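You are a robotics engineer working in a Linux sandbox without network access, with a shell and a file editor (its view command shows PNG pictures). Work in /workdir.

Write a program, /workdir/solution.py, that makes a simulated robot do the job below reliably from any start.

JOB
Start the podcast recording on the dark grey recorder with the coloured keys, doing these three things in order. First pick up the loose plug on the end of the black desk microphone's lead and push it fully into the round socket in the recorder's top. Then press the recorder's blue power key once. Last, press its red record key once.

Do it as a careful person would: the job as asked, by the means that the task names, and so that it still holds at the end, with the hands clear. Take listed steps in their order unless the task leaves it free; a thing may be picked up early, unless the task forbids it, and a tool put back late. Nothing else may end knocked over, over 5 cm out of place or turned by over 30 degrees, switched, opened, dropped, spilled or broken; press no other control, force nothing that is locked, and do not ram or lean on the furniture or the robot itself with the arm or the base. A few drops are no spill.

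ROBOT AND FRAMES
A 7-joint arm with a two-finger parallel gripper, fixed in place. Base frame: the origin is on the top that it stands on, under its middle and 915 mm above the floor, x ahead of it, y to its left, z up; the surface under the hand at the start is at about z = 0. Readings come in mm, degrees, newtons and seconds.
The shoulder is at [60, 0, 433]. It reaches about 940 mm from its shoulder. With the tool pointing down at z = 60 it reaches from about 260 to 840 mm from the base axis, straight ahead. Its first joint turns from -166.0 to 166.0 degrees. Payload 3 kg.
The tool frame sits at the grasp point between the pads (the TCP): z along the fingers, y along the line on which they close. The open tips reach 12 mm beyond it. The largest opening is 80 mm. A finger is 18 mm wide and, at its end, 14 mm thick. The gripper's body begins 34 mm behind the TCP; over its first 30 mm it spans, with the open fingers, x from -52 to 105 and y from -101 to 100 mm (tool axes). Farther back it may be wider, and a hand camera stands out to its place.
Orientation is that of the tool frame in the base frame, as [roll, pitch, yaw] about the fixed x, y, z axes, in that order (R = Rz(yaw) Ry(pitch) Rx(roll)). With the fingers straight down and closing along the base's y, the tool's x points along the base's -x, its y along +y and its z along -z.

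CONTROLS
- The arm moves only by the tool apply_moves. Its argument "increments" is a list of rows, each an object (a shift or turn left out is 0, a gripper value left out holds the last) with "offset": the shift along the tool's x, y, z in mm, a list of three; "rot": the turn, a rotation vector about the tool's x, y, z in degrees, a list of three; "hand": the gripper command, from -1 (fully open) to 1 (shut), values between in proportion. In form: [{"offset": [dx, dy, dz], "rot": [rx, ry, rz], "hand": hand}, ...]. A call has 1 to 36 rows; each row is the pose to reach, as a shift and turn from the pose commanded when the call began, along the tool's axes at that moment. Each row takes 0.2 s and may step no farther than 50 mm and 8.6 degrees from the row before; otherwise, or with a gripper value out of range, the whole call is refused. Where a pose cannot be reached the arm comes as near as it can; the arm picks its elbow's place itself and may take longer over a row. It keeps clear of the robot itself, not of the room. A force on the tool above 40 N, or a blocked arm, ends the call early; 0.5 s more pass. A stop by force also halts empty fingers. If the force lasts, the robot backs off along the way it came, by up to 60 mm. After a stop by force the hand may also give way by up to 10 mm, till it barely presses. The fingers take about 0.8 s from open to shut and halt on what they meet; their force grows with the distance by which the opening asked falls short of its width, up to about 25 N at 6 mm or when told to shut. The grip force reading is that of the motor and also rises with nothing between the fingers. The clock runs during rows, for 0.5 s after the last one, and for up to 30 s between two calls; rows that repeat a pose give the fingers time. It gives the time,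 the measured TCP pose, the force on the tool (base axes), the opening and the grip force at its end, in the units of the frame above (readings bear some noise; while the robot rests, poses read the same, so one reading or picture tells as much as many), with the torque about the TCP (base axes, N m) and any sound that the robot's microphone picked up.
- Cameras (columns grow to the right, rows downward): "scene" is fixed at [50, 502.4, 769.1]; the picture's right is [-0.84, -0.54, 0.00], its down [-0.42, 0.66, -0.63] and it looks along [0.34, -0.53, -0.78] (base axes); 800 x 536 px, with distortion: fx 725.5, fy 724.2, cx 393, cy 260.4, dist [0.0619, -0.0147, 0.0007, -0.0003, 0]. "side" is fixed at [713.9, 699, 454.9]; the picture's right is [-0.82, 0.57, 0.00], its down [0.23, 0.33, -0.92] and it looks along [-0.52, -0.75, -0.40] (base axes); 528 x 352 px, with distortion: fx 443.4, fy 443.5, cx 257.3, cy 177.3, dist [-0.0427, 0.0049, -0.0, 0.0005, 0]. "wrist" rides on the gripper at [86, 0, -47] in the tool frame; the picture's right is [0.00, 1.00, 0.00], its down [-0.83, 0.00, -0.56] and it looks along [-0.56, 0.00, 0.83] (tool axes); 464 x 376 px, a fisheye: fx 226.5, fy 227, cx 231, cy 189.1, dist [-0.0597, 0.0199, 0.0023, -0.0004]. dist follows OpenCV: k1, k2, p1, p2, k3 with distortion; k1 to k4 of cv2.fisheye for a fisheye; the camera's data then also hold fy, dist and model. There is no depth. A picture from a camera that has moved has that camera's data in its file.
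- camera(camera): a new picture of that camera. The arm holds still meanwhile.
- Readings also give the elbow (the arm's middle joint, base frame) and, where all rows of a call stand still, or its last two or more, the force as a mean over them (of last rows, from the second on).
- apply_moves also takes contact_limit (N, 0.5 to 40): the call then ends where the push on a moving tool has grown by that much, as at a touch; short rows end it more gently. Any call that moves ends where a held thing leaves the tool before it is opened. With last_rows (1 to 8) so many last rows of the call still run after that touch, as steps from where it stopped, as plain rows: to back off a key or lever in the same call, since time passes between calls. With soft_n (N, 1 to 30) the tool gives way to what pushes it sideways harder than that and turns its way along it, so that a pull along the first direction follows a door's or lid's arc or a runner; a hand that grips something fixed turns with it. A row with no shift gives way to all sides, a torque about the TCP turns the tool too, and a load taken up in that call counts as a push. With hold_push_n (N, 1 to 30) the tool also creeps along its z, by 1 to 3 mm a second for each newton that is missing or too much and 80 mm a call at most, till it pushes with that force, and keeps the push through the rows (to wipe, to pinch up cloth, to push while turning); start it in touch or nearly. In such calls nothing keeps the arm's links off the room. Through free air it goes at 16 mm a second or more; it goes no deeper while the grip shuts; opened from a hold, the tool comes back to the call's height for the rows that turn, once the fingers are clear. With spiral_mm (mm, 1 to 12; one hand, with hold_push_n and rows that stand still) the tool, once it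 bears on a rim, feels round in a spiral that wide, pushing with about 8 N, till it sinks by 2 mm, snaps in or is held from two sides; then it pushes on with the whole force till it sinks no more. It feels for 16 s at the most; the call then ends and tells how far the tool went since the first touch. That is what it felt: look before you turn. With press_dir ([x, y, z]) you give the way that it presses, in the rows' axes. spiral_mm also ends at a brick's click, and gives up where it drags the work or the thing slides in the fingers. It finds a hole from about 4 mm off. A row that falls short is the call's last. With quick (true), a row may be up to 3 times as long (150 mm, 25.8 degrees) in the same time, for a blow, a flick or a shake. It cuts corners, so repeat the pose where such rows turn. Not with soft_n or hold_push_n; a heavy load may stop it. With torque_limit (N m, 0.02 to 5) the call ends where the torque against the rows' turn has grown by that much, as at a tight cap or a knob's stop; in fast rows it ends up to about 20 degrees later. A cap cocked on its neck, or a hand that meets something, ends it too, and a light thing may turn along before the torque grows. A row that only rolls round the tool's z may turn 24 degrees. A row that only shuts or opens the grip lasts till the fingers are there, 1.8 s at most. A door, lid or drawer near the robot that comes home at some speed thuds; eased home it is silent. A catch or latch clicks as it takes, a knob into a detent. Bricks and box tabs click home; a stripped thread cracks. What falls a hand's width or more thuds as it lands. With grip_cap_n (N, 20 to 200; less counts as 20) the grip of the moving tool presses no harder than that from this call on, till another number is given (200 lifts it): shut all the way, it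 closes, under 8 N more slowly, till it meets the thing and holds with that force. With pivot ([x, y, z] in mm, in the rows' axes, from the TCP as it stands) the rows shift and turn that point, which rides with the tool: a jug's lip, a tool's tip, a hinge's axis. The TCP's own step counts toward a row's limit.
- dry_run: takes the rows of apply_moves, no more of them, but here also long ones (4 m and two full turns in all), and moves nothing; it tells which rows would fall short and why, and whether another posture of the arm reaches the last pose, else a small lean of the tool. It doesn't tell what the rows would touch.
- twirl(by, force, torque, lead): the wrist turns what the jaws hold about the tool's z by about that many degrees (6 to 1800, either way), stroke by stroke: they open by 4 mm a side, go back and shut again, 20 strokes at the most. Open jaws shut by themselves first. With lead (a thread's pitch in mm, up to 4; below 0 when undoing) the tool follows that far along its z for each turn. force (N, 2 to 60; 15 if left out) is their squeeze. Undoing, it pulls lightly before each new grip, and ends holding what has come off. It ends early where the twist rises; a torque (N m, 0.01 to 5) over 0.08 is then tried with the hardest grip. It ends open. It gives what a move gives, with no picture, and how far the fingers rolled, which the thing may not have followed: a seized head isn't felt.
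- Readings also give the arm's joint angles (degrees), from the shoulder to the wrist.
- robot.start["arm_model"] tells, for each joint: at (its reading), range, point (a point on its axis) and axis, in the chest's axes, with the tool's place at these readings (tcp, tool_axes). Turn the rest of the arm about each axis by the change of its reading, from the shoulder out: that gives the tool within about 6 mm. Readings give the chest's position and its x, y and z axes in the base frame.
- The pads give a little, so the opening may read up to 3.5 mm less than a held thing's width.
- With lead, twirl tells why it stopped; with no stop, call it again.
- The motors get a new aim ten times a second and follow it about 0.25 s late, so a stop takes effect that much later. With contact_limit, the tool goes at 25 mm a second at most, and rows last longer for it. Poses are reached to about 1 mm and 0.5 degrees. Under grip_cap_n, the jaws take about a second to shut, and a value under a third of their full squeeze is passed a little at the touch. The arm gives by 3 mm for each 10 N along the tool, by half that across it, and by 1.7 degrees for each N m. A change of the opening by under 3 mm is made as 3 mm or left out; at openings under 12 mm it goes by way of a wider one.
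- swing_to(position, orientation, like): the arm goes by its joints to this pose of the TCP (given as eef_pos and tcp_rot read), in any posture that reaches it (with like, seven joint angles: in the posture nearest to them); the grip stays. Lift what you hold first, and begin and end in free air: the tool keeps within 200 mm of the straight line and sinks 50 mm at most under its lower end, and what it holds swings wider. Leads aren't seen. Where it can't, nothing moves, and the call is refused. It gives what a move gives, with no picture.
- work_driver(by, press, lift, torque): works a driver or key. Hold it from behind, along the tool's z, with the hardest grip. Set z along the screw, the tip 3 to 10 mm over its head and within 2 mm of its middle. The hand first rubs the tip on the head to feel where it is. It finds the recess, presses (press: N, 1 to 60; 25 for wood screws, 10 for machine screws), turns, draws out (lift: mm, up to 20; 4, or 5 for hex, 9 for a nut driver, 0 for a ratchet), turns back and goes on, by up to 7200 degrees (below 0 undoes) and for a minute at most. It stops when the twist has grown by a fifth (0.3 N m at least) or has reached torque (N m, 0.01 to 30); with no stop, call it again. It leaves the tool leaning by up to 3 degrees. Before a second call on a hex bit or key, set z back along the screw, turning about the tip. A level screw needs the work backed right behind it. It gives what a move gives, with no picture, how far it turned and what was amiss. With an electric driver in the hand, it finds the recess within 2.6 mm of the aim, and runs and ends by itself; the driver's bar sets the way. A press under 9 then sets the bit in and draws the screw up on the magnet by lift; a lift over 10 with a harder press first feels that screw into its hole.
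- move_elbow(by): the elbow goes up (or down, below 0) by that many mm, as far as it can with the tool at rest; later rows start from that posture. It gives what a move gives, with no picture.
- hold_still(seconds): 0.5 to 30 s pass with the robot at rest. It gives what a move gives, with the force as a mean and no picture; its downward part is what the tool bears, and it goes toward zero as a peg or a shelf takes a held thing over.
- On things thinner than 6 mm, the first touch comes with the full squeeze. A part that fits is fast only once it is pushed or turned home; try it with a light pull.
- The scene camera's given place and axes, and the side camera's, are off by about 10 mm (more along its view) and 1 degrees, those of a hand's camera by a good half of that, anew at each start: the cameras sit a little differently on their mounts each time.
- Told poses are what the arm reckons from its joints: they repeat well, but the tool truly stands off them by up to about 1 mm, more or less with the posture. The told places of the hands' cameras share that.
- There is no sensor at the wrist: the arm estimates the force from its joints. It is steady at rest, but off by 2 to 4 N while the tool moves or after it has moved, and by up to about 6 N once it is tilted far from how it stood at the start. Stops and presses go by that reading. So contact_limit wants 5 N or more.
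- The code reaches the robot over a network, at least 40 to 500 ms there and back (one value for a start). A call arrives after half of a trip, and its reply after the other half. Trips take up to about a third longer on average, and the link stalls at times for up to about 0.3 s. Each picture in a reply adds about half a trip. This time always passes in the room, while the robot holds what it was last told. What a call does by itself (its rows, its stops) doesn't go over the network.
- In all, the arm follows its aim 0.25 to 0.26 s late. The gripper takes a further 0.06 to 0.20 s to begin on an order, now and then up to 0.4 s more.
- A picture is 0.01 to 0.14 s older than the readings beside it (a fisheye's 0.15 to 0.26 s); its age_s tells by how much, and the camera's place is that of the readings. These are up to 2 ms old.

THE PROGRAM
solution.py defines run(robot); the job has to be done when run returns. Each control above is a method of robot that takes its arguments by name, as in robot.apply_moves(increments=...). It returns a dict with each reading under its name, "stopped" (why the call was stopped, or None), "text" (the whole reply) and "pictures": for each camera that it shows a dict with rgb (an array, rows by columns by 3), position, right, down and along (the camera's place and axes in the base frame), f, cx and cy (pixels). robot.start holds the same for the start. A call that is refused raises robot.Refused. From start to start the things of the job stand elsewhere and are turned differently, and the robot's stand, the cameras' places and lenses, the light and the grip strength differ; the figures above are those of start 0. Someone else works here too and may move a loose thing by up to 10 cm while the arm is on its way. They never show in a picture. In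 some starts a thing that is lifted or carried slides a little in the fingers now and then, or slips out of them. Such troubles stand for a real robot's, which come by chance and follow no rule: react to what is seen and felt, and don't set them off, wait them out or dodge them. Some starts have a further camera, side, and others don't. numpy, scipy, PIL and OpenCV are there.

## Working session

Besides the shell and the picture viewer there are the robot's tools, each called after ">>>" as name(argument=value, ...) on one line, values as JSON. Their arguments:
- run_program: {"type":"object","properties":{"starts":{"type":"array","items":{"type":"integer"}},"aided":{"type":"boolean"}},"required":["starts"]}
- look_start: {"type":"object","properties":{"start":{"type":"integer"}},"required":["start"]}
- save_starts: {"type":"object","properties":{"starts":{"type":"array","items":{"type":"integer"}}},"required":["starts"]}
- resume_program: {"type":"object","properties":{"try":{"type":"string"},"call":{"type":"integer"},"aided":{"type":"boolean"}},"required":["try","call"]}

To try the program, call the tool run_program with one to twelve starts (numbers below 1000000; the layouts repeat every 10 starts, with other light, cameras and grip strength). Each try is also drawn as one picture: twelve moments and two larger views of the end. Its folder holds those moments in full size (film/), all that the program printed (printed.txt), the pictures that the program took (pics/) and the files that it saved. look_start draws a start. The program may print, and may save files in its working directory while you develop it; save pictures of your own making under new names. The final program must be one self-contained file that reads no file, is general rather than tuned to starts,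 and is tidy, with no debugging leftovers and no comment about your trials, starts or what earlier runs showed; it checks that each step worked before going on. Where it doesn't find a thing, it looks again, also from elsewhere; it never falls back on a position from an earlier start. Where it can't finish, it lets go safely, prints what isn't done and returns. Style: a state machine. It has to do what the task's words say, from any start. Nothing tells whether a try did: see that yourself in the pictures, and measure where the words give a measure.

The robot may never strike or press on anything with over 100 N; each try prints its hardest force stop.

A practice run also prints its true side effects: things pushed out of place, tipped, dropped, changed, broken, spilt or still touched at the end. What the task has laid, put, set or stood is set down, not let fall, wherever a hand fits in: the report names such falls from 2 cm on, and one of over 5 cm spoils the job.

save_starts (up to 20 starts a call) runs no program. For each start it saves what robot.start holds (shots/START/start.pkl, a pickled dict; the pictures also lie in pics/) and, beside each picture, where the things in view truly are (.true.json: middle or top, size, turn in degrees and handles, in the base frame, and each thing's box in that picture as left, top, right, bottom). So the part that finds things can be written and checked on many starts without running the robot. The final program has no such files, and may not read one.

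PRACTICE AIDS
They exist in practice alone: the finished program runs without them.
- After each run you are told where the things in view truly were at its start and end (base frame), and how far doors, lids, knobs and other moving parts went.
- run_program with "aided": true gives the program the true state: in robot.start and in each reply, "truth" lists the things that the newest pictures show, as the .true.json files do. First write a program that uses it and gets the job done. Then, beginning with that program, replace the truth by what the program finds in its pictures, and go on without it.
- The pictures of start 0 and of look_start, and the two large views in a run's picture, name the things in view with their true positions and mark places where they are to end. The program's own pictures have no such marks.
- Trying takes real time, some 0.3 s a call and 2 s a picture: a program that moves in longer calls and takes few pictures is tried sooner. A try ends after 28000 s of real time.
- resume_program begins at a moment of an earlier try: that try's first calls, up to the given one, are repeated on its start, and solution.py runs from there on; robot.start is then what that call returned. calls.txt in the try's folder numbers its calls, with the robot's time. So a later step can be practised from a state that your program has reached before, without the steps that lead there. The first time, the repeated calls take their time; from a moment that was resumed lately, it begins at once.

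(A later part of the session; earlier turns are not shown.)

```bash
cd /workdir; cat src/2_vision.py
```

```text
# ------------------------------------------------------------------------------------------ vision

class View:
    """One picture with its camera; a hand camera's view also knows the tool's pose and opening."""

    def __init__(self, camera, picture, mount=None, opening=None):
        self.camera = camera
        self.lens = picture
        self.rgb = picture["rgb"].astype(np.float32)
        self.grey = self.rgb.mean(axis=2)
        self.shade = np.log(cv2.GaussianBlur(self.grey, (0, 0), 0.8) + 8)
        left, _, right = np.linalg.svd(np.array([picture["right"], picture["down"], picture["along"]]).T)
        self.told = Pose(np.array(picture["position"], float), left @ right)
        self.p, self.R = self.told
        self.opening = opening
        self.tool = None
        if mount is not None:
            tool_axes = self.told.R @ mount.R.T
            self.tool = Pose(self.told.p - tool_axes @ mount.p, tool_axes)

    def correct(self, error):
        """Allow for the camera's error on its mount: a shift and a turn in the camera's own axes."""
        self.p = self.told.p + self.told.R @ error[:3]
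        self.R = self.told.R @ turn(error[3:])

    def project(self, points):
        x, y, z = np.moveaxis((points - self.p) @ self.R, -1, 0)
        k = self.lens.get("dist", np.zeros(5))
        if self.lens.get("model") == "fisheye":
            r = np.maximum(np.hypot(x, y), 1e-9)
            angle = np.minimum(np.arctan2(r, z), 1.5)
            a2 = angle * angle
            scale = angle * (1 + a2 * (k[0] + a2 * (k[1] + a2 * (k[2] + a2 * k[3])))) / r
            u, v = x * scale, y * scale
        else:
            z = np.maximum(z, 1e-3)
            a, b = np.clip(x / z, -1.2, 1.2), np.clip(y / z, -1.2, 1.2)
            r2 = a * a + b * b
            scale = 1 + r2 * (k[0] + r2 * (k[1] + r2 * k[4]))
            u = a * scale + 2 * k[2] * a * b + k[3] * (r2 + 2 * a * a)
            v = b * scale + k[2] * (r2 + 2 * b * b) + 2 * k[3] * a * b
        focal_y = self.lens.get("fy", self.lens["f"])
        return np.stack([self.lens["f"] * u + self.lens["cx"], focal_y * v + self.lens["cy"]], axis=-1)

    def sample(self, image, points):
        """The image's values at these points in space."""
        pixels = self.project(points).astype(np.float32).reshape(-1, 2)
        count = len(pixels)
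        block = np.resize(pixels, (count // 1024 + 1, 1024, 2))
        values = cv2.remap(image, block, None, cv2.INTER_LINEAR, borderMode=cv2.BORDER_REPLICATE)
        return values.reshape(-1, *image.shape[2:])[:count].reshape(points.shape[:-1] + image.shape[2:])

    def sees(self, points):
        """Whether the points lie in the picture and, for a hand camera, not behind the hand."""
        rows, columns = self.grey.shape
        u, v = np.moveaxis(self.project(points), -1, 0)
        seen = (u > 3) & (u < columns - 4) & (v > 3) & (v < rows - 4)
        if self.lens.get("model") == "fisheye":
            seen &= np.hypot(u - self.lens["cx"], v - self.lens["cy"]) < 0.5 * columns - 12
        if self.tool is not None:
            eye = (self.p - self.tool.p) @ self.tool.R
            ray = (points - self.p) @ self.tool.R
            seen &= ray[..., 2] > -0.3 * ray[..., 0]
            for face_x in (9.0, -9.0):
                share = (face_x - eye[0]) / np.minimum(ray[..., 0], -1e-6)
                aside = np.abs(eye[1] + share * ray[..., 1]) - self.opening / 2
                ahead = eye[2] + share * ray[..., 2]
                seen &= ~((share < 1.15) & (ahead < 14) & (aside > -1.5) & (aside < 20 - 0.5 * ahead))
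        return seen


def desk_grid(centre, half, step):
    steps = np.arange(-half, half + 1e-6, step)
    x, y = np.meshgrid(centre[0] + steps, centre[1] + steps)
    return np.stack([x, y, np.zeros_like(x)], axis=-1)


def peaks(score, spacing, count):
    """The indices of the highest local maxima of a map, best first."""
    score = score.astype(np.float32)
    rows, columns = np.nonzero((score >= widen(score, spacing)) & (score > 0))
    found = []
    for i in np.argsort(-score[rows, columns]):
        if all(max(abs(rows[i] - r), abs(columns[i] - c)) > spacing for r, c in found):
            found.append((rows[i], columns[i]))
            if len(found) == count:
                break
    return found


def widen(score, cells):
    return cv2.dilate(score.astype(np.float32), np.ones((2 * cells + 1, 2 * cells + 1), np.uint8))


def spot_recorder(view, centre=(150, 0), half=900):
    """The recorder's rough place from the pattern of its four coloured keys, or None."""
    step = 3.0
    grid = desk_grid(centre, half, step) + KEY_Z * UP
    balance = np.median(view.rgb[view.grey > 20], axis=0)
    top = view.sample(view.rgb, grid) * (balance.mean() / balance).astype(np.float32)
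    red, green, blue = np.moveaxis(top / (top.mean(axis=2, keepdims=True) + 25), -1, 0) * view.sees(grid)
    colours = {"power": np.minimum(blue - red, 2 * (blue - green)),
               "record": red - np.maximum(green, blue) - np.abs(green - blue),
               "play": 1.5 * (green - np.maximum(red, blue)),
               "erase": np.minimum(red, green) - blue - 0.5 * np.abs(red - green)}
    maps, spots = {}, {}
    for name, colour in colours.items():
        colour = np.maximum(colour, 0).astype(np.float32)
        blob = cv2.GaussianBlur(colour, (0, 0), 7 / step) - cv2.GaussianBlur(colour, (0, 0), 20 / step)
        maps[name] = np.clip(widen(blob, 1) / 0.08, 0, 1) + 0.3 * np.clip(blob / 0.3, 0, 1)
        spots[name] = [grid[index][:2] for index in peaks(blob, 5, 8)]

    best_score, best = 3.0, None
    for first, second in itertools.combinations(colours, 2):
        span = np.subtract(KEYS[second], KEYS[first])
        for a, b in itertools.product(spots[first], spots[second]):
            if abs(np.linalg.norm(b - a) / np.linalg.norm(span) - 1) > 0.18:
                continue
            yaw = bearing_of(b - a) - bearing_of(span)
            middle = turn([0, 0, yaw])[:2, :2] @ np.add(KEYS[first], KEYS[second]) / 2
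            guess = Recorder(*((a + b) / 2 - middle), yaw)
            cells = [np.clip(np.round((guess.key(name) - grid[0, 0])[1::-1] / step), 0, len(grid) - 1).astype(int)
                     for name in colours]
            score = sum(maps[name][tuple(cell)] for name, cell in zip(colours, cells))
            if score > best_score:
                best_score, best = score, guess
    return best


def edge_along(profiles, offsets, sigma):
    """The place and steepness of the steepest rise in each profile."""
    spacing = offsets[1] - offsets[0]
    slope = gaussian_filter1d(profiles, sigma / spacing, axis=-1, order=1, mode="nearest") / spacing
    index = slope.argmax(axis=-1)
    steepness = slope.max(axis=-1)
    near = np.abs(offsets - offsets[index][:, None]) < 3 * sigma
    weight = np.maximum(slope - 0.6 * steepness[:, None], 0) * near
    place = (weight * offsets).sum(axis=-1) / (weight.sum(axis=-1) + 1e-9)
    return place, np.where((index > 1) & (index < len(offsets) - 2), steepness, 0)


def measure_keys(view, recorder):
    """The pixel at the middle of each key whose round edge shows well."""
    spokes = level(np.arange(0, 360, 7.5))
    vividness = 2 * view.rgb.max(axis=2) - view.rgb.min(axis=2)
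    pixels = {}
    for name in KEYS:
        centre = recorder.key(name)
        if not view.sees(centre + KEY_RADIUS * spokes).all():
            continue
        share = 0
        for reach in (6, 3, 2):
            offsets = np.arange(-reach, reach + 0.01, 0.2)
            profiles = view.sample(vividness, centre + spokes[:, None] * (KEY_RADIUS + offsets)[:, None])
            place, steepness = edge_along(-profiles, offsets, 0.5)
            good = steepness > max(0.4 * np.median(steepness), 2)
            if good.sum() < 20:
                share = 0
                break
            edge = (spokes * (KEY_RADIUS + place)[:, None])[good, :2]
            fit = least_squares(lambda c: np.linalg.norm(edge - c[:2], axis=1) - c[2], [0, 0, KEY_RADIUS],
                                loss="cauchy", f_scale=0.4)
            centre = centre + [fit.x[0], fit.x[1], 0]
            share = np.sum(np.abs(fit.fun) < 0.7) / len(spokes) if abs(fit.x[2] - KEY_RADIUS) < 1.2 else 0
        if share > 0.55:
            pixels[name] = view.project(centre)
    return pixels


def fit_recorder(sightings, recorder, errors, cameras=()):
    """Fit the recorder's place to sighted keys, and with it the mounting errors of the named cameras.

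    Returns the recorder, all cameras' errors, and the largest mean misfit of a view in pixels.
    """
    def unpack(x):
        fitted = dict(errors, **{name: x[4 + 6 * i:10 + 6 * i] for i, name in enumerate(cameras)})
        return Recorder(*x[:3]), fitted

    def misfits(x):
        place, fitted = unpack(x)
        for view, pixels in sightings:
            view.correct(fitted.get(view.camera, np.zeros(6)))
            keys = np.array([place.key(name) for name in pixels]) + (x[3] - 0.5) * UP
            yield view.project(keys) - np.array(list(pixels.values()))

    def residuals(x):
        spreads = [[5] * 3 + [0.6] * 3 if name == "wrist" else [12] * 3 + [1] * 3 for name in cameras]
        prior = x[3:] / np.concatenate([[0.4], *spreads])
        return np.concatenate([m.ravel() / 0.3 for m in misfits(x)] + [prior])

    start = np.concatenate([recorder.origin[:2], [recorder.yaw, 0], np.zeros(6 * len(cameras))])
    x = least_squares(residuals, least_squares(residuals, start).x, loss="soft_l1", f_scale=2).x
    return (*unpack(x), max(np.linalg.norm(m, axis=1).mean() for m in misfits(x)))


def outline(eye, shape, feet, axes):
    """Points on a round body's outline as seen from the eye, for many poses at once.

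    Returns the points, their outward directions across the line of sight, the places on the axis
    that they belong to, and whether each exists. The order is left side, right side, foot, shoulder.
    """
    feet, axes = feet[..., None, :], axes[..., None, :]
    height, radius, slope = np.array(shape.stations, float).T
    above = dot(eye - feet, axes)
    across = eye - feet - above[..., None] * axes
    toward = unit(across)
    side = np.cross(axes, toward)
    cosine = (radius + slope * (above - height)) / np.linalg.norm(across, axis=-1)
    exists = np.abs(cosine) < 0.9
    cosine = np.clip(cosine, -0.9, 0.9)[..., None]
    spine = feet + height[:, None] * axes
    points, normals = [], []
    for sign in (1, -1):
        radial = cosine * toward + sign * np.sqrt(1 - cosine ** 2) * side
        points.append(spine + radius[:, None] * radial)
        normals.append(unit(radial - slope[:, None] * axes))
    spines, exist = [spine, spine], [exists, exists]
    arc = np.radians(np.linspace(-60, 60, 9))[:, None]
    radial = np.sign(above)[..., None] * np.cos(arc) * toward + np.sin(arc) * side
    for rise, outward in [(0, radial - axes)] + ([(shape.shoulder, axes)] if shape.shoulder else []):
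        rim = feet + rise * axes + shape.foot_radius * radial
        normal = unit(np.cross(np.cross(axes, radial), rim - eye))
        points.append(rim)
        normals.append(normal * np.sign(dot(normal, outward))[..., None])
        spines.append(rim - 4 * normals[-1])
        exist.append(np.ones(rim.shape[:-1], bool))
    return (*(np.concatenate(part, axis=-2) for part in (points, normals, spines)), np.concatenate(exist, axis=-1))


def contrast(view, points, shade):
    """How much lighter than the shade the picture is at these points, up to 1."""
    return np.clip((view.sample(view.shade, points) - shade) / 0.45, -0.3, 1)


def darkness(view, shape, feet, axes, margin):
    """How well a dark body in each pose explains the picture, from 0 to 1."""
    points, normals, spines, exists = outline(view.p, shape, feet, np.broadcast_to(axes, feet.shape))
    outside = points + margin * normals
    inside = (2 * view.sample(view.shade, points - margin * normals) + view.sample(view.shade, spines)) / 3
    seen = exists & view.sees(outside)
    lighter = contrast(view, outside, inside) * seen
    count = len(shape.stations)
    parts = np.stack([lighter[..., part].sum(axis=-1) / np.maximum(seen[..., part].sum(axis=-1), 5)
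                      for part in (slice(count), slice(count, 2 * count), slice(2 * count, None))])
    return np.maximum(0.5 * (parts.mean(axis=0) + parts.min(axis=0)), 0)


def find_microphone(views, recorder, centre, half):
    """The likeliest middle of the microphone's base within a square of the desk, and how well it shows there."""
    grid = desk_grid(centre, half, 8)
    inner, outer = (grid[..., None, :] + (MICROPHONE.foot_radius + margin) * level(np.arange(0, 360, 20.0)) + 3 * UP
                    for margin in (-9, 9))
    total = 0
    for view in views:
        round_base = np.maximum((contrast(view, outer, view.sample(view.shade, inner)) * view.sees(outer)).mean(-1), 0)
        for score in (round_base, darkness(view, MICROPHONE, grid, UP, 6)):
            total = total + (0.77 * widen(score, 1) + 0.23 * score) ** 2
    local = recorder.local(grid)
    total *= (box_distance(local[..., :2], -RECORDER_HALF, RECORDER_HALF) > 35) & (local[..., 1] < BACK_ROW)
    return grid.reshape(-1, 3)[total.argmax()], total.max()


def resting_axes():
    """The directions that a resting plug may have, in three lists: standing, leaning on its lead, and lying."""
    def cone(tilt, count):
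        return list(turn(tilt * level(np.arange(count) * 360 / count)) @ UP)

    return [UP] + cone(28, 8), cone(62, 18), cone(90, 24)


def plug_candidates(views, recorder, microphone, centre, half, axes, count):
    """The likeliest poses of a plug with one of these directions on the desk or the recorder, best first."""
    grid = desk_grid(centre, half, 4)
    grid[..., 2] = recorder.floor_under(grid)
    out = (grid - microphone) * [1, 1, 0]
    distance = np.linalg.norm(out, axis=-1)
    free = (distance > MICROPHONE.foot_radius + 15) & (distance < LEAD_LENGTH) & (box_distance(grid, *STAND) > 10)
    free &= dot(out, unit(recorder.origin - microphone)) > -0.2 * distance
    local = recorder.local(grid)
    free &= (np.linalg.norm(local[..., :2] - SOCKET, axis=-1) > 14) & (local[..., 1] < BACK_ROW)
    middles, ring = grid + 12 * UP, 30 * level(np.arange(0, 360, 45.0))
    free &= sum((np.median(view.sample(view.shade, middles[..., None, :] + ring), axis=-1)
                 - view.sample(view.shade, middles) > 0.12) & view.sees(middles)
                for view in views) >= (len(views) + 1) // 3
    totals = np.zeros((len(axes), *free.shape))
    feet = [grid + rest_height(axis) * UP - 20 * axis * [1, 1, 0] for axis in axes]
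    for total, axis, foot in zip(totals, axes, feet):
        for view in views:
            seen = free & view.sees(middles)
            score = np.zeros(free.shape)
            score[seen] = darkness(view, PLUG, foot[seen], axis, 3.5)
            doubt = 0.05 if axis is UP else 0.12
            evidence = (score if view.tool is not None else widen(score, 1)) ** 3 - doubt * seen
            total += evidence / (1 if view.tool is not None else sum(other.camera == view.camera for other in views))
    best, which = totals.max(axis=0), totals.argmax(axis=0)
    return [Plug(feet[which[index]][index], axes[which[index]], best[index]) for index in peaks(best, 6, count)]


def rest_height(axis):
    """How high the middle of the plug's foot is when its rim touches the ground."""
    return PLUG_RADIUS * np.hypot(axis[..., 0], axis[..., 1])


def refine_guess(views, recorder, guess):
    """The resting pose near a guess in which a dark body explains the views best."""
    steps = np.array(list(itertools.product((-1, 0, 1), repeat=4)), float)
    foot, axis = guess.foot, guess.axis
    for size in (4, 4, 3, 2, 1.5):
        axes = turn(3 * size * steps[:, 2:] @ np.linalg.svd(axis[None])[2][1:]) @ axis
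        feet = foot + size * steps[:, :2] @ np.eye(3)[:2] + 20 * (axis - axes)
        feet[:, 2] = recorder.floor_under(guess.foot) + rest_height(axes)
        scores = sum(darkness(view, PLUG, feet, axes, 1.5 + size / 3) for view in views) - (axes[:, 2] < -0.1)
        foot, axis = feet[scores.argmax()], axes[scores.argmax()]
    return Plug(foot, axis, scores.max())


def fit_plug(views, shape, guess, prior, reaches):
    """Fit the plug's outline to the edges in the views; prior(foot, axis) gives further residuals."""
    foot, axis = guess.foot, guess.axis
    quality = 0.0
    for reach in reaches:
        offsets = np.arange(-reach - 0.6, reach + 0.61, 0.15)
        anchors, normals, edges, visible = [], [], [], 0
        for view in views:
            points, normal, _, exists = outline(view.p, shape, foot, axis)
            along = np.cross(normal, unit(points - view.p))
            lines = points[:, None] + normal[:, None] * offsets[:, None]
            profiles = np.mean([view.sample(view.grey, lines + s * along[:, None]) for s in (-1, 0, 1)], axis=0)
            pixel = np.linalg.norm(foot - view.p) / view.lens["f"]
            place, steepness = edge_along(profiles, offsets, max(0.4, 0.8 * pixel))
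            seen = exists & view.sees(points + normal)
            good = seen & (steepness * max(pixel, 0.6) > 0.035 * (profiles.mean(axis=1) + 10))
            visible += seen.sum()
            anchors.append(points[good])
            normals.append(normal[good])
            edges.append(place[good])
        anchors, normals, edges = map(np.concatenate, (anchors, normals, edges))
        if len(edges) < 6:
            return Plug(foot, axis, 0.0)
        swings = np.linalg.svd(axis[None])[2][1:]

        def residuals(x):
            rotation = turn(x[3:] @ swings)
            moved = foot + x[:3] + (anchors - foot) @ rotation.T
            return np.concatenate([(dot(moved - anchors, normals) - edges) / 0.3, prior(foot + x[:3], rotation @ axis)])

        def loss(squares):
            robust = np.arange(len(squares)) < len(edges)
            z = squares * robust / reach
            return np.array([np.where(robust, reach * np.log1p(z), squares), 1 / (1 + z), robust / -reach / (1 + z) ** 2])

        fit = least_squares(residuals, np.zeros(5), loss=loss, max_nfev=20)
        foot, axis = foot + fit.x[:3], turn(fit.x[3:] @ swings) @ axis
        quality = np.sum(np.abs(fit.fun[:len(edges)]) < 2.5) / max(visible, 14 * len(views))
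    return Plug(foot, axis, quality)


def fit_resting_plug(views, guess, recorder):
    """The pose of a plug whose foot touches the desk or the recorder."""
    floor = recorder.floor_under(guess.foot)

    def prior(foot, axis):
        return np.concatenate([[(foot[2] - floor - rest_height(axis)) / 1.0], (axis - guess.axis) / 0.3])

    return fit_plug(views, PLUG, guess, prior, (5, 3, 2, 1.5, 1.5))


def fit_held_plug(view, grip):
    """The pose of the plug between the pads, in the tool's frame; grip is how it sat there before."""
    tool = view.tool
    options = np.meshgrid(np.arange(-27, 28, 3), np.arange(-9, 9.1, 1), np.arange(-4, 10, 1.0), (-1, 0, 1))
    swing, aside, slide, across = (option.ravel() for option in options)
    pitch = np.radians(pitch_of(grip) + swing)
    axes = np.stack([np.sin(pitch), 0 * pitch, -np.cos(pitch)], axis=-1)
    pivot = (grip.foot + 26 * grip.axis) * [1, 0, 1]
    feet = pivot + np.c_[aside, across, 0 * aside] - (26 + slide[:, None]) * axes
    points, normals, _, _ = outline(view.p, HELD_PLUG, tool.p + feet @ tool.R.T, axes @ tool.R.T)
    rise = view.sample(view.shade, points + 0.8 * normals) - view.sample(view.shade, points - 0.8 * normals)
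    score = np.mean(np.minimum(np.where(rise > 0, rise, -0.5 * rise), 0.2) / 0.2, axis=1)
    score -= 0.015 * ((aside / 5) ** 2 + (slide / 3) ** 2 + (swing / 12) ** 2)
    best = score.argmax()

    def prior(foot, axis):
        foot, axis = (foot - tool.p) @ tool.R, axis @ tool.R
        shift = foot + 26 * axis - pivot
        return np.concatenate([[axis[1] / 0.02], shift / [4, 1, 1.3], (axis - grip.axis) / 0.2])

    guess = Plug(tool.p + tool.R @ feet[best], tool.R @ axes[best], 0)
    plug = fit_plug([view], HELD_PLUG, guess, prior, (1.2, 1, 1))
    return Plug((plug.foot - tool.p) @ tool.R, plug.axis @ tool.R, plug.quality)


def pitch_of(grip):
    """By how much a held plug's top leans towards the hand's camera."""
    return math.degrees(math.atan2(grip.axis[0], -grip.axis[2]))


def socket_filled(view, recorder):
    """Whether a dark body in the socket hides the far side of its bright rim."""
    mouth = recorder.point(*SOCKET, RIM_Z)
    spokes = level(bearing_of(mouth - view.p) + np.arange(-12, 13, 6.0))
    far_rim = view.sample(view.shade, mouth + spokes[:, None] * np.arange(7, 15.1, 1)[:, None]).max(axis=1)
    panel = view.sample(view.shade, recorder.point(*SOCKET, PANEL_Z) + 30 * level(np.arange(0, 360, 20.0)))
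    return np.median(far_rim) < np.median(panel) - 0.05


def ridge(view, points, tangents):
    """How much each point looks like a piece of lead that runs along its tangent, from 0 to 1."""
    across = unit(np.cross(tangents, points - view.p)) * (LEAD_RADIUS + 3.5)
    beside = np.minimum(view.sample(view.shade, points + across), view.sample(view.shade, points - across))
    return np.clip((beside - view.sample(view.shade, points)) / 0.3, 0, 1) * view.sees(points)


def trace_lead(views, plug, recorder, length):
    """Follow the lead from the plug's top; returns points 4 mm apart and how well they show, from 0 to 1."""
    spokes = level(np.arange(0, 360, 45.0))[:, :2]
    bends = np.r_[[[0, 0]], 0.1 * spokes, 0.25 * spokes, 0.45 * spokes]
    paths, tangents, scores = (plug.foot + PLUG_LENGTH * plug.axis)[None, None], plug.axis[None], np.zeros(1)
    for _ in range(length // 4):
        side = unit(np.cross(tangents, [0.6, 0.7, 0.39]))
        bent = unit(tangents[:, None] + bends @ np.stack([side, np.cross(tangents, side)], axis=1)).reshape(-1, 3)
        parent = np.repeat(np.arange(len(paths)), len(bends))
        points = paths[parent, -1] + 4 * bent
        gain = np.mean([ridge(view, points, bent) for view in views], axis=0)
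        gain -= 1.5 * np.tile(dot(bends, bends), len(paths)) + (points[:, 2] < recorder.floor_under(points))
        total = scores[parent] + gain
        order = np.argsort(-total)
        _, distinct = np.unique(np.round(np.c_[points / 1.5, bent / 0.15])[order], axis=0, return_index=True)
        keep = order[np.sort(distinct)[:400]]
        paths = np.concatenate([paths[parent[keep]], points[keep, None]], axis=1)
        tangents, scores = bent[keep], total[keep]
    return paths[0], scores[0] / (length // 4)


def measure_plug(views, recorder, microphone, centre):
    """How surely there is a plug near a place, from 0 to 2, and its pose."""
    best = (0.0, None)
    for axes, count in zip(resting_axes(), (2, 3, 5)):
        for guess in plug_candidates(views, recorder, microphone, centre, 130, axes, count):
            plug = fit_resting_plug(views, refine_guess(views, recorder, guess), recorder)
            score = plug.quality + 0.5 * np.mean([darkness(view, PLUG, plug.foot, plug.axis, 2) for view in views])
            if score + 0.5 > best[0]:
                score += 0.5 * trace_lead(views, plug, recorder, 100)[1]
                best = max(best, (score, plug), key=lambda entry: entry[0])
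    return best


def middle_of(plug):
    return plug.foot + PLUG_LENGTH / 2 * plug.axis


def lead_bearings(plug, lead):
    """The bearings at which the lead bends away from a standing plug: close by, and where it has come down."""
    out = (lead - plug.foot) - np.outer((lead - plug.foot) @ plug.axis, plug.axis)
    distance = np.linalg.norm(out, axis=1)
    return [bearing_of(out[np.argmax(distance >= min(reach, distance.max()))]) for reach in (18, 60)]
```

```bash
cd /workdir; cat src/3_arm.py
```

```text
# --------------------------------------------------------------------------------------------- arm

class Blocked(Exception):
    """A move that should have been free was cut short."""


class NoWay(Blocked):
    """None of the options for a move is within reach and clear of things."""


def heading_and_lean(pose):
    """The pose's heading, counted within the range of the wrist's last joint, and the rest of its turn."""
    gap = bearing_of(pose.p - SHOULDER) + WRIST_GAP
    heading = gap + (bearing_of(pose.R[:, 1]) + 90 - gap) % 360
    return heading, turn_between(hand_axes(heading), pose.R)


def join(poses, step=35.0):
    """The rows that lead in straight lines from the first pose through the others."""
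    path = []
    for start, end in zip(poses, poses[1:]):
        (h0, lean0), (h1, lean1) = heading_and_lean(start), heading_and_lean(end)
        if angle_between(start.R[:, 1], end.R[:, 1]) < 20:
            h1 = h0 + wrap(h1 - h0)
        swing = math.hypot(h1 - h0, np.linalg.norm(lean1 - lean0))
        count = math.ceil(max(np.linalg.norm(end.p - start.p) / step, swing / 7) - 0.02)
        for share in np.linspace(0, 1, count + 1)[1:]:
            path.append(Pose(start.p + share * (end.p - start.p),
                             hand_axes(h0 + share * (h1 - h0)) @ turn(lean0 + share * (lean1 - lean0))))
    return path or [poses[-1]]


def shifted(pose, shift):
    return Pose(pose.p + shift, pose.R)


def turned_about(pose, point, rotation_vector):
    """The pose after a turn, given in its own axes, about a point."""
    axes = pose.R @ turn(rotation_vector)
    return Pose(point + axes @ ((pose.p - point) @ pose.R), axes)


def within_reach(pose, pivot=None):
    """The pose, leaned just so far that the wrist is neither too near to the shoulder nor too far from it."""
    out = unit((pose.p - SHOULDER) * [1, 1, 0])
    for lean in sorted(range(-30, 41), key=abs):
        leaned = turned_about(pose, pose.p if pivot is None else pivot, lean * np.cross(UP, out) @ pose.R)
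        fingers = leaned.R[:, 2]
        wrist = leaned.p - WRIST_BEHIND * fingers - WRIST_ASIDE * unit(out - fingers * (out @ fingers))
        if WRIST_REACH[0] < np.linalg.norm(wrist - SHOULDER) < WRIST_REACH[1]:
            return leaned
    return pose


def grasp_pose(plug, toward, pitch, floor):
    """The hand's pose with the plug between its pads, or None if there is no such pose.

    With no pitch the fingers point along the plug and the camera is on its side toward; with some, the wrist
    leans away from that side. The fingertips stay clear of the floor now and of the socket's rim later.
    """
    across = np.cross(toward, plug.axis)
    if np.linalg.norm(across) < 0.5:
        return None
    across = unit(across)
    axes = np.c_[np.cross(across, -plug.axis), across, -plug.axis] @ turn([0, pitch, 0])
    if axes[2, 2] > -0.7:
        return None
    crossing = plug.foot + GRIP_HEIGHT * plug.axis
    lowest_tip = crossing[2] + 12 * axes[2, 2] - 9 * abs(axes[2, 0])
    return Pose(crossing + max(floor + 2 - lowest_tip, 0) * axes[:, 2] / axes[2, 2], axes)


def raised(pose, height):
    """The pose over this one at a height, or the pose itself if it is about as high already."""
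    return pose if pose.p[2] > height - 8 else within_reach(Pose(at_height(pose.p, height), pose.R))


class Arm:
    """The robot's moves and its latest readings."""

    def __init__(self, robot):
        self.robot = robot
        self.hand = -1.0
        self.sounds = []
        self.read(robot.start)

    def read(self, reply):
        axes = Rotation.from_euler("xyz", reply["tcp_rot"], degrees=True).as_matrix()
        self.pose = Pose(np.array(reply["eef_pos"], float), axes)
        self.joints = np.array(reply["joint angles"], float)
        self.opening = reply["gripper_width"]
        if reply.get("heard"):
            self.sounds.append(str(reply["heard"]))

    def heard(self, sound, since):
        return any(sound in entry for entry in self.sounds[since:])

    def order(self, control, **arguments):
        """Use one of the robot's controls; returns why it stopped early, or None."""
        try:
            reply = control(**arguments)
        except self.robot.Refused as refusal:
            raise Blocked(refusal) from refusal
        self.read(reply)
        return reply["stopped"]

    def call(self, path, **options):
        """Go through the poses in one call; returns why it stopped early, or None."""
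        rows = [{"offset": ((pose.p - self.pose.p) @ self.pose.R).tolist(),
                 "rot": turn_between(self.pose.R, pose.R).tolist(), "hand": self.hand} for pose in path]
        return self.order(self.robot.apply_moves, increments=rows, **options)

    def follow(self, path, tolerance=4.0, **options):
        """Go along a path that should be free, and come to rest at its end."""
        for part in np.array_split(np.arange(len(path)), math.ceil(len(path) / 20)):
            rows = [path[i] for i in part]
            stop = self.call(rows + rows[-1:] * (2 if part[-1] == len(path) - 1 else 0), **options)
            if stop:
                raise Blocked(stop)
        if np.linalg.norm(self.pose.p - path[-1].p) > tolerance:
            stop = self.call(join([self.pose, path[-1]], 10) + path[-1:] * 2, **options)
            if stop or np.linalg.norm(self.pose.p - path[-1].p) > 12:
                raise Blocked(stop or "a pose is out of reach")

    def move(self, *poses, step=35.0, **options):
        self.follow(join([self.pose, *poses], step), **options)

    def swing(self, goal, joints):
        """Go to a pose by the joints, ending in the given posture."""
        angles = Rotation.from_matrix(goal.R).as_euler("xyz", degrees=True)
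        stop = self.order(self.robot.swing_to, position=goal.p.tolist(), orientation=angles.tolist(),
                          like=joints.tolist())
        if stop:
            raise Blocked(stop)

    def grip(self, opening):
        hand = 1 - 2 * opening / FULL_OPENING
        if hand != self.hand:
            self.hand = hand
            self.call([self.pose] * 3)

    def holds_plug(self):
        return self.hand == 1 and abs(self.opening - 2 * PLUG_RADIUS + 1) < 3.5

    def holds_lead(self):
        return self.hand == 1 and 2 < self.opening and not self.holds_plug()


class Linkage:
    """The arm's kinematics, and its bulk as a set of spheres."""

    # Spheres in the tool's frame, as x, y, z and radius. Those of the fingers cover every opening.
    FINGERS = np.array([(0, y, -8, 22) for y in (-38, 0, 38)], float)
    HAND = np.array([(x, y, -44, 10) for x in (-20, 20) for y in (-91, -45, 0, 45, 91)]
                    + [(-42, 0, -44, 10), (60, 0, -44, 10), (95, -15, -44, 10), (95, 15, -44, 10), (72, 0, -68, 33),
                       (0, -66, -72, 35), (0, 66, -72, 35), (0, 0, -125, 52), (0, 0, -200, 55)], float)

    def __init__(self, start):
        model = start["arm_model"]
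        chest, axes = np.array(start["chest position"]), np.array(start["chest axes"])
        self.zero = np.array(model["at"])
        self.limits = np.array(model["range"]).T + [[2], [-2]]
        self.points = chest + np.array(model["point"]) @ axes
        self.axes = unit(np.array(model["axis"]) @ axes)
        self.tool = Pose(chest + np.array(model["tcp"]) @ axes, (np.array(model["tool_axes"]) @ axes).T)

    def forward(self, joints):
        """The tool's pose, and a point on each joint's axis with its direction."""
        rotation, shift = np.eye(3), np.zeros(3)
        points, axes = [], []
        for point, axis, own in zip(self.points, self.axes, turn(self.axes * (joints - self.zero)[:, None])):
            points.append(rotation @ point + shift)
            axes.append(rotation @ axis)
            shift = shift + rotation @ (point - own @ point)
            rotation = rotation @ own
        return Pose(rotation @ self.tool.p + shift, rotation @ self.tool.R), np.array(points), np.array(axes)

    def track(self, joints, goal):
        """The joint angles that reach a nearby pose with least motion, and by how much they miss it."""
        for _ in range(10):
            tool, points, axes = self.forward(joints)
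            miss = np.r_[(goal.p - tool.p) / 1000, np.radians(tool.R @ turn_between(tool.R, goal.R))]
            if np.linalg.norm(miss) < 1e-3:
                break
            jacobian = np.r_[np.cross(axes, tool.p - points).T / 1000, axes.T]
            change = jacobian.T @ np.linalg.solve(jacobian @ jacobian.T + 4e-4 * np.eye(6), miss)
            joints = np.clip(joints + np.degrees(change) / max(1, 2 * np.abs(change).max()), *self.limits)
        return joints, 1000 * np.linalg.norm(miss)

    def track_all(self, joints, path):
        """The joint angles at the start of a path and at each of its poses, and the worst miss."""
        postures, worst = [joints], 0.0
        for pose in path:
            joints, miss = self.track(joints, pose)
            postures.append(joints)
            worst = max(worst, miss)
        return postures, worst

    def posture(self, goal):
        """The joint angles that reach a pose with the elbow up and the forearm little twisted, and their miss."""
        bearing = bearing_of(goal.p - SHOULDER)
        joints = np.array([bearing, 10, 0, 145, 0, 25, 180 + bearing - heading_and_lean(goal)[0]])
        for untwist in (1, 0.5, 0.7, 1):
            joints, miss = self.track(joints * [1, 1, untwist, 1, untwist, 1, 1], goal)
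        return joints, miss

    def spheres(self, joints):
        """The centres and radii of the spheres that make up the fingers, the hand and the forearm."""
        tool, points, axes = self.forward(joints)
        elbow, wrist, bulge = points[3], points[4], axes[5]
        forearm = [wrist + share * (elbow - wrist) + aside * bulge
                   for share, aside in ((0, 0), (0, 75), (0.2, 70), (0.4, 45), (0.6, 15), (0.8, 0))]
        hand = np.r_[self.FINGERS, self.HAND]
        return np.r_[tool.p + hand[:, :3] @ tool.R.T, forearm], np.r_[hand[:, 3], [57] * len(forearm)]


class Planner:
    """Chooses poses and ways that the arm can reach and that keep it clear of the things on the desk."""

    # The room wanted from the desk, the recorder and its knobs; from the robot's stand and column, the things at the
    # back and the microphone; and, while the plug is held, before its lead comes taut.
    MARGINS = np.array([4, 4, 8, 15, 15, 15, 35, 15])

    def __init__(self, arm, start):
        self.arm = arm
        self.linkage = Linkage(start)
        self.recorder = None
        self.microphone = None
        self.leash = LEASH

    def clearances(self, centres, radii):
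        """Each sphere's distance from each thing, with the things in rows."""
        local = self.recorder.local(centres)
        knobs = [post_distance(local, place, 0, RIM_Z - 13) - 13 for place in (SOCKET, *FADERS)]
        microphone = (np.full(len(centres), 1000.0) if self.microphone is None
                      else post_distance(centres, self.microphone, 0, MICROPHONE_TOP - 25) - 29)
        return np.array([centres[:, 2], box_distance(local, [*-RECORDER_HALF, 0], [*RECORDER_HALF, KEY_Z]),
                         np.min(knobs, axis=0), box_distance(centres, *STAND),
                         post_distance(centres, SHOULDER, 0, SHOULDER[2]) - 80, BACK_ROW - local[:, 1],
                         microphone]) - radii

    def room_for(self, pose, opening):
        """How far the hand, with its fingers this far apart, would be from the nearest thing."""
        fingers = [(0, side * (opening / 2 + y), z, 8) for side in (-1, 1) for y, z in ((7, 4), (13, -18))]
        spheres = np.r_[fingers, self.linkage.HAND]
        return self.clearances(pose.p + spheres[:, :3] @ pose.R.T, spheres[:, 3]).min()

    def gaps(self, joints):
        """The room that is left in a posture, in the order of MARGINS. The fingers may touch the desk and recorder."""
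        centres, radii = self.linkage.spheres(joints)
        clearances = self.clearances(centres, radii)
        clearances[:3, :len(self.linkage.FINGERS)] = 1000
        stretch = 0
        if self.arm.holds_plug() or self.arm.holds_lead():
            stretch = np.linalg.norm(centres[1] + 9 * UP - self.microphone - self.recorder.axes @ LEAD_ROOT)
        return np.append(clearances.min(axis=1), self.leash - stretch)

    def risk(self, postures, miss):
        """By how much, in all, the arm would lack room in these postures, miss its poses or twist its forearm."""
        gaps = np.array([self.gaps(joints) for joints in postures])
        cost = np.maximum(self.MARGINS - gaps, 0) + 5 * np.maximum(-gaps, 0)
        allowed = np.where(cost[0] > 0, 1.1 * cost[0] + 3, 0)
        twist = max(abs(postures[-1][4]) - 70, 0) / 8
        return np.maximum(cost.max(axis=0) - allowed, cost[-1]).sum() + 3 * max(miss - 2, 0) + twist

    def any_way(self, poses):
        """The risk of being at the last of the poses, however the arm gets there."""
        joints, miss = self.linkage.posture(poses[-1])
        return self.risk([joints], miss), None

    def straight_way(self, poses):
        """The risk of going through the poses in straight lines, and that way."""
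        return self.risk(*self.linkage.track_all(self.arm.joints, join([self.arm.pose, *poses]))), None

    def high_way(self, poses):
        """The least risky way to the first pose by rising, swinging and coming down; the rest go straight on."""
        ways = []
        for height in TRAVEL_HEIGHTS:
            leave, arrive = raised(self.arm.pose, height), raised(poses[0], height)
            rising, miss_up = self.linkage.track_all(self.arm.joints, join([self.arm.pose, leave]))
            joints, miss_over = self.linkage.posture(arrive)
            swinging = list(np.linspace(rising[-1], joints, 2 + int(np.abs(joints - rising[-1]).max() / 10)))
            sinking, miss_down = self.linkage.track_all(joints, join([arrive, *poses]))
            lowest = min(self.linkage.forward(posture)[0].p[2] for posture in swinging)
            risk = self.risk(rising + swinging + sinking, max(miss_up, miss_over, miss_down))
            ways.append((risk + max(TRAVEL_HEIGHTS[0] - 15 - lowest, 0), (leave, arrive, joints)))
            if ways[-1][0] < 1:
                break
        return min(ways, key=lambda way: way[0])

    def choose(self, options, way_for):
        """The best of several options, each a drawback and a list of poses; returns its poses and its way."""
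        best = (math.inf, None, None)
        for drawback, poses in sorted(options, key=lambda option: option[0]):
            if drawback >= best[0]:
                break
            risk, way = way_for(poses)
            if risk < MOST_RISK and drawback + risk < best[0]:
                best = (drawback + risk, poses, way)
        if best[1] is None:
            raise NoWay("there is no free way")
        return best[1:]

    def go_straight(self, options):
        """Go straight to the first pose of the best option if that is possible, else over everything."""
        try:
            poses, _ = self.choose(options, self.straight_way)
        except NoWay:
            return self.go(options)
        self.arm.move(poses[0], step=20)
        return poses

    def go(self, options):
        """Go over everything to the first pose of the best option, and return that option's poses."""
        poses, (leave, arrive, joints) = self.choose(options, self.high_way)
        if leave is not self.arm.pose:
            self.arm.move(leave, step=25)
        self.arm.swing(arrive, joints)
        if arrive is not poses[0]:
            self.arm.move(poses[0], step=25)
        return poses


class Eyes:
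    """The cameras, with what is known of their errors."""

    def __init__(self, robot, arm):
        self.robot, self.arm = robot, arm
        pictures = robot.start["pictures"]
        self.fixed = [name for name in pictures if name != "wrist"]
        camera = View("wrist", pictures["wrist"]).told
        self.mount = Pose((camera.p - arm.pose.p) @ arm.pose.R, arm.pose.R.T @ camera.R)
        self.errors = {}

    def view(self, camera, picture):
        view = View(camera, picture, self.mount if camera == "wrist" else None, self.arm.opening)
        view.correct(self.errors.get(camera, np.zeros(6)))
        return view

    def look(self, camera="wrist"):
        return self.view(camera, self.robot.camera(camera=camera)["pictures"][camera])

    def look_from_afar(self):
        return [self.look(camera) for camera in self.fixed]
```

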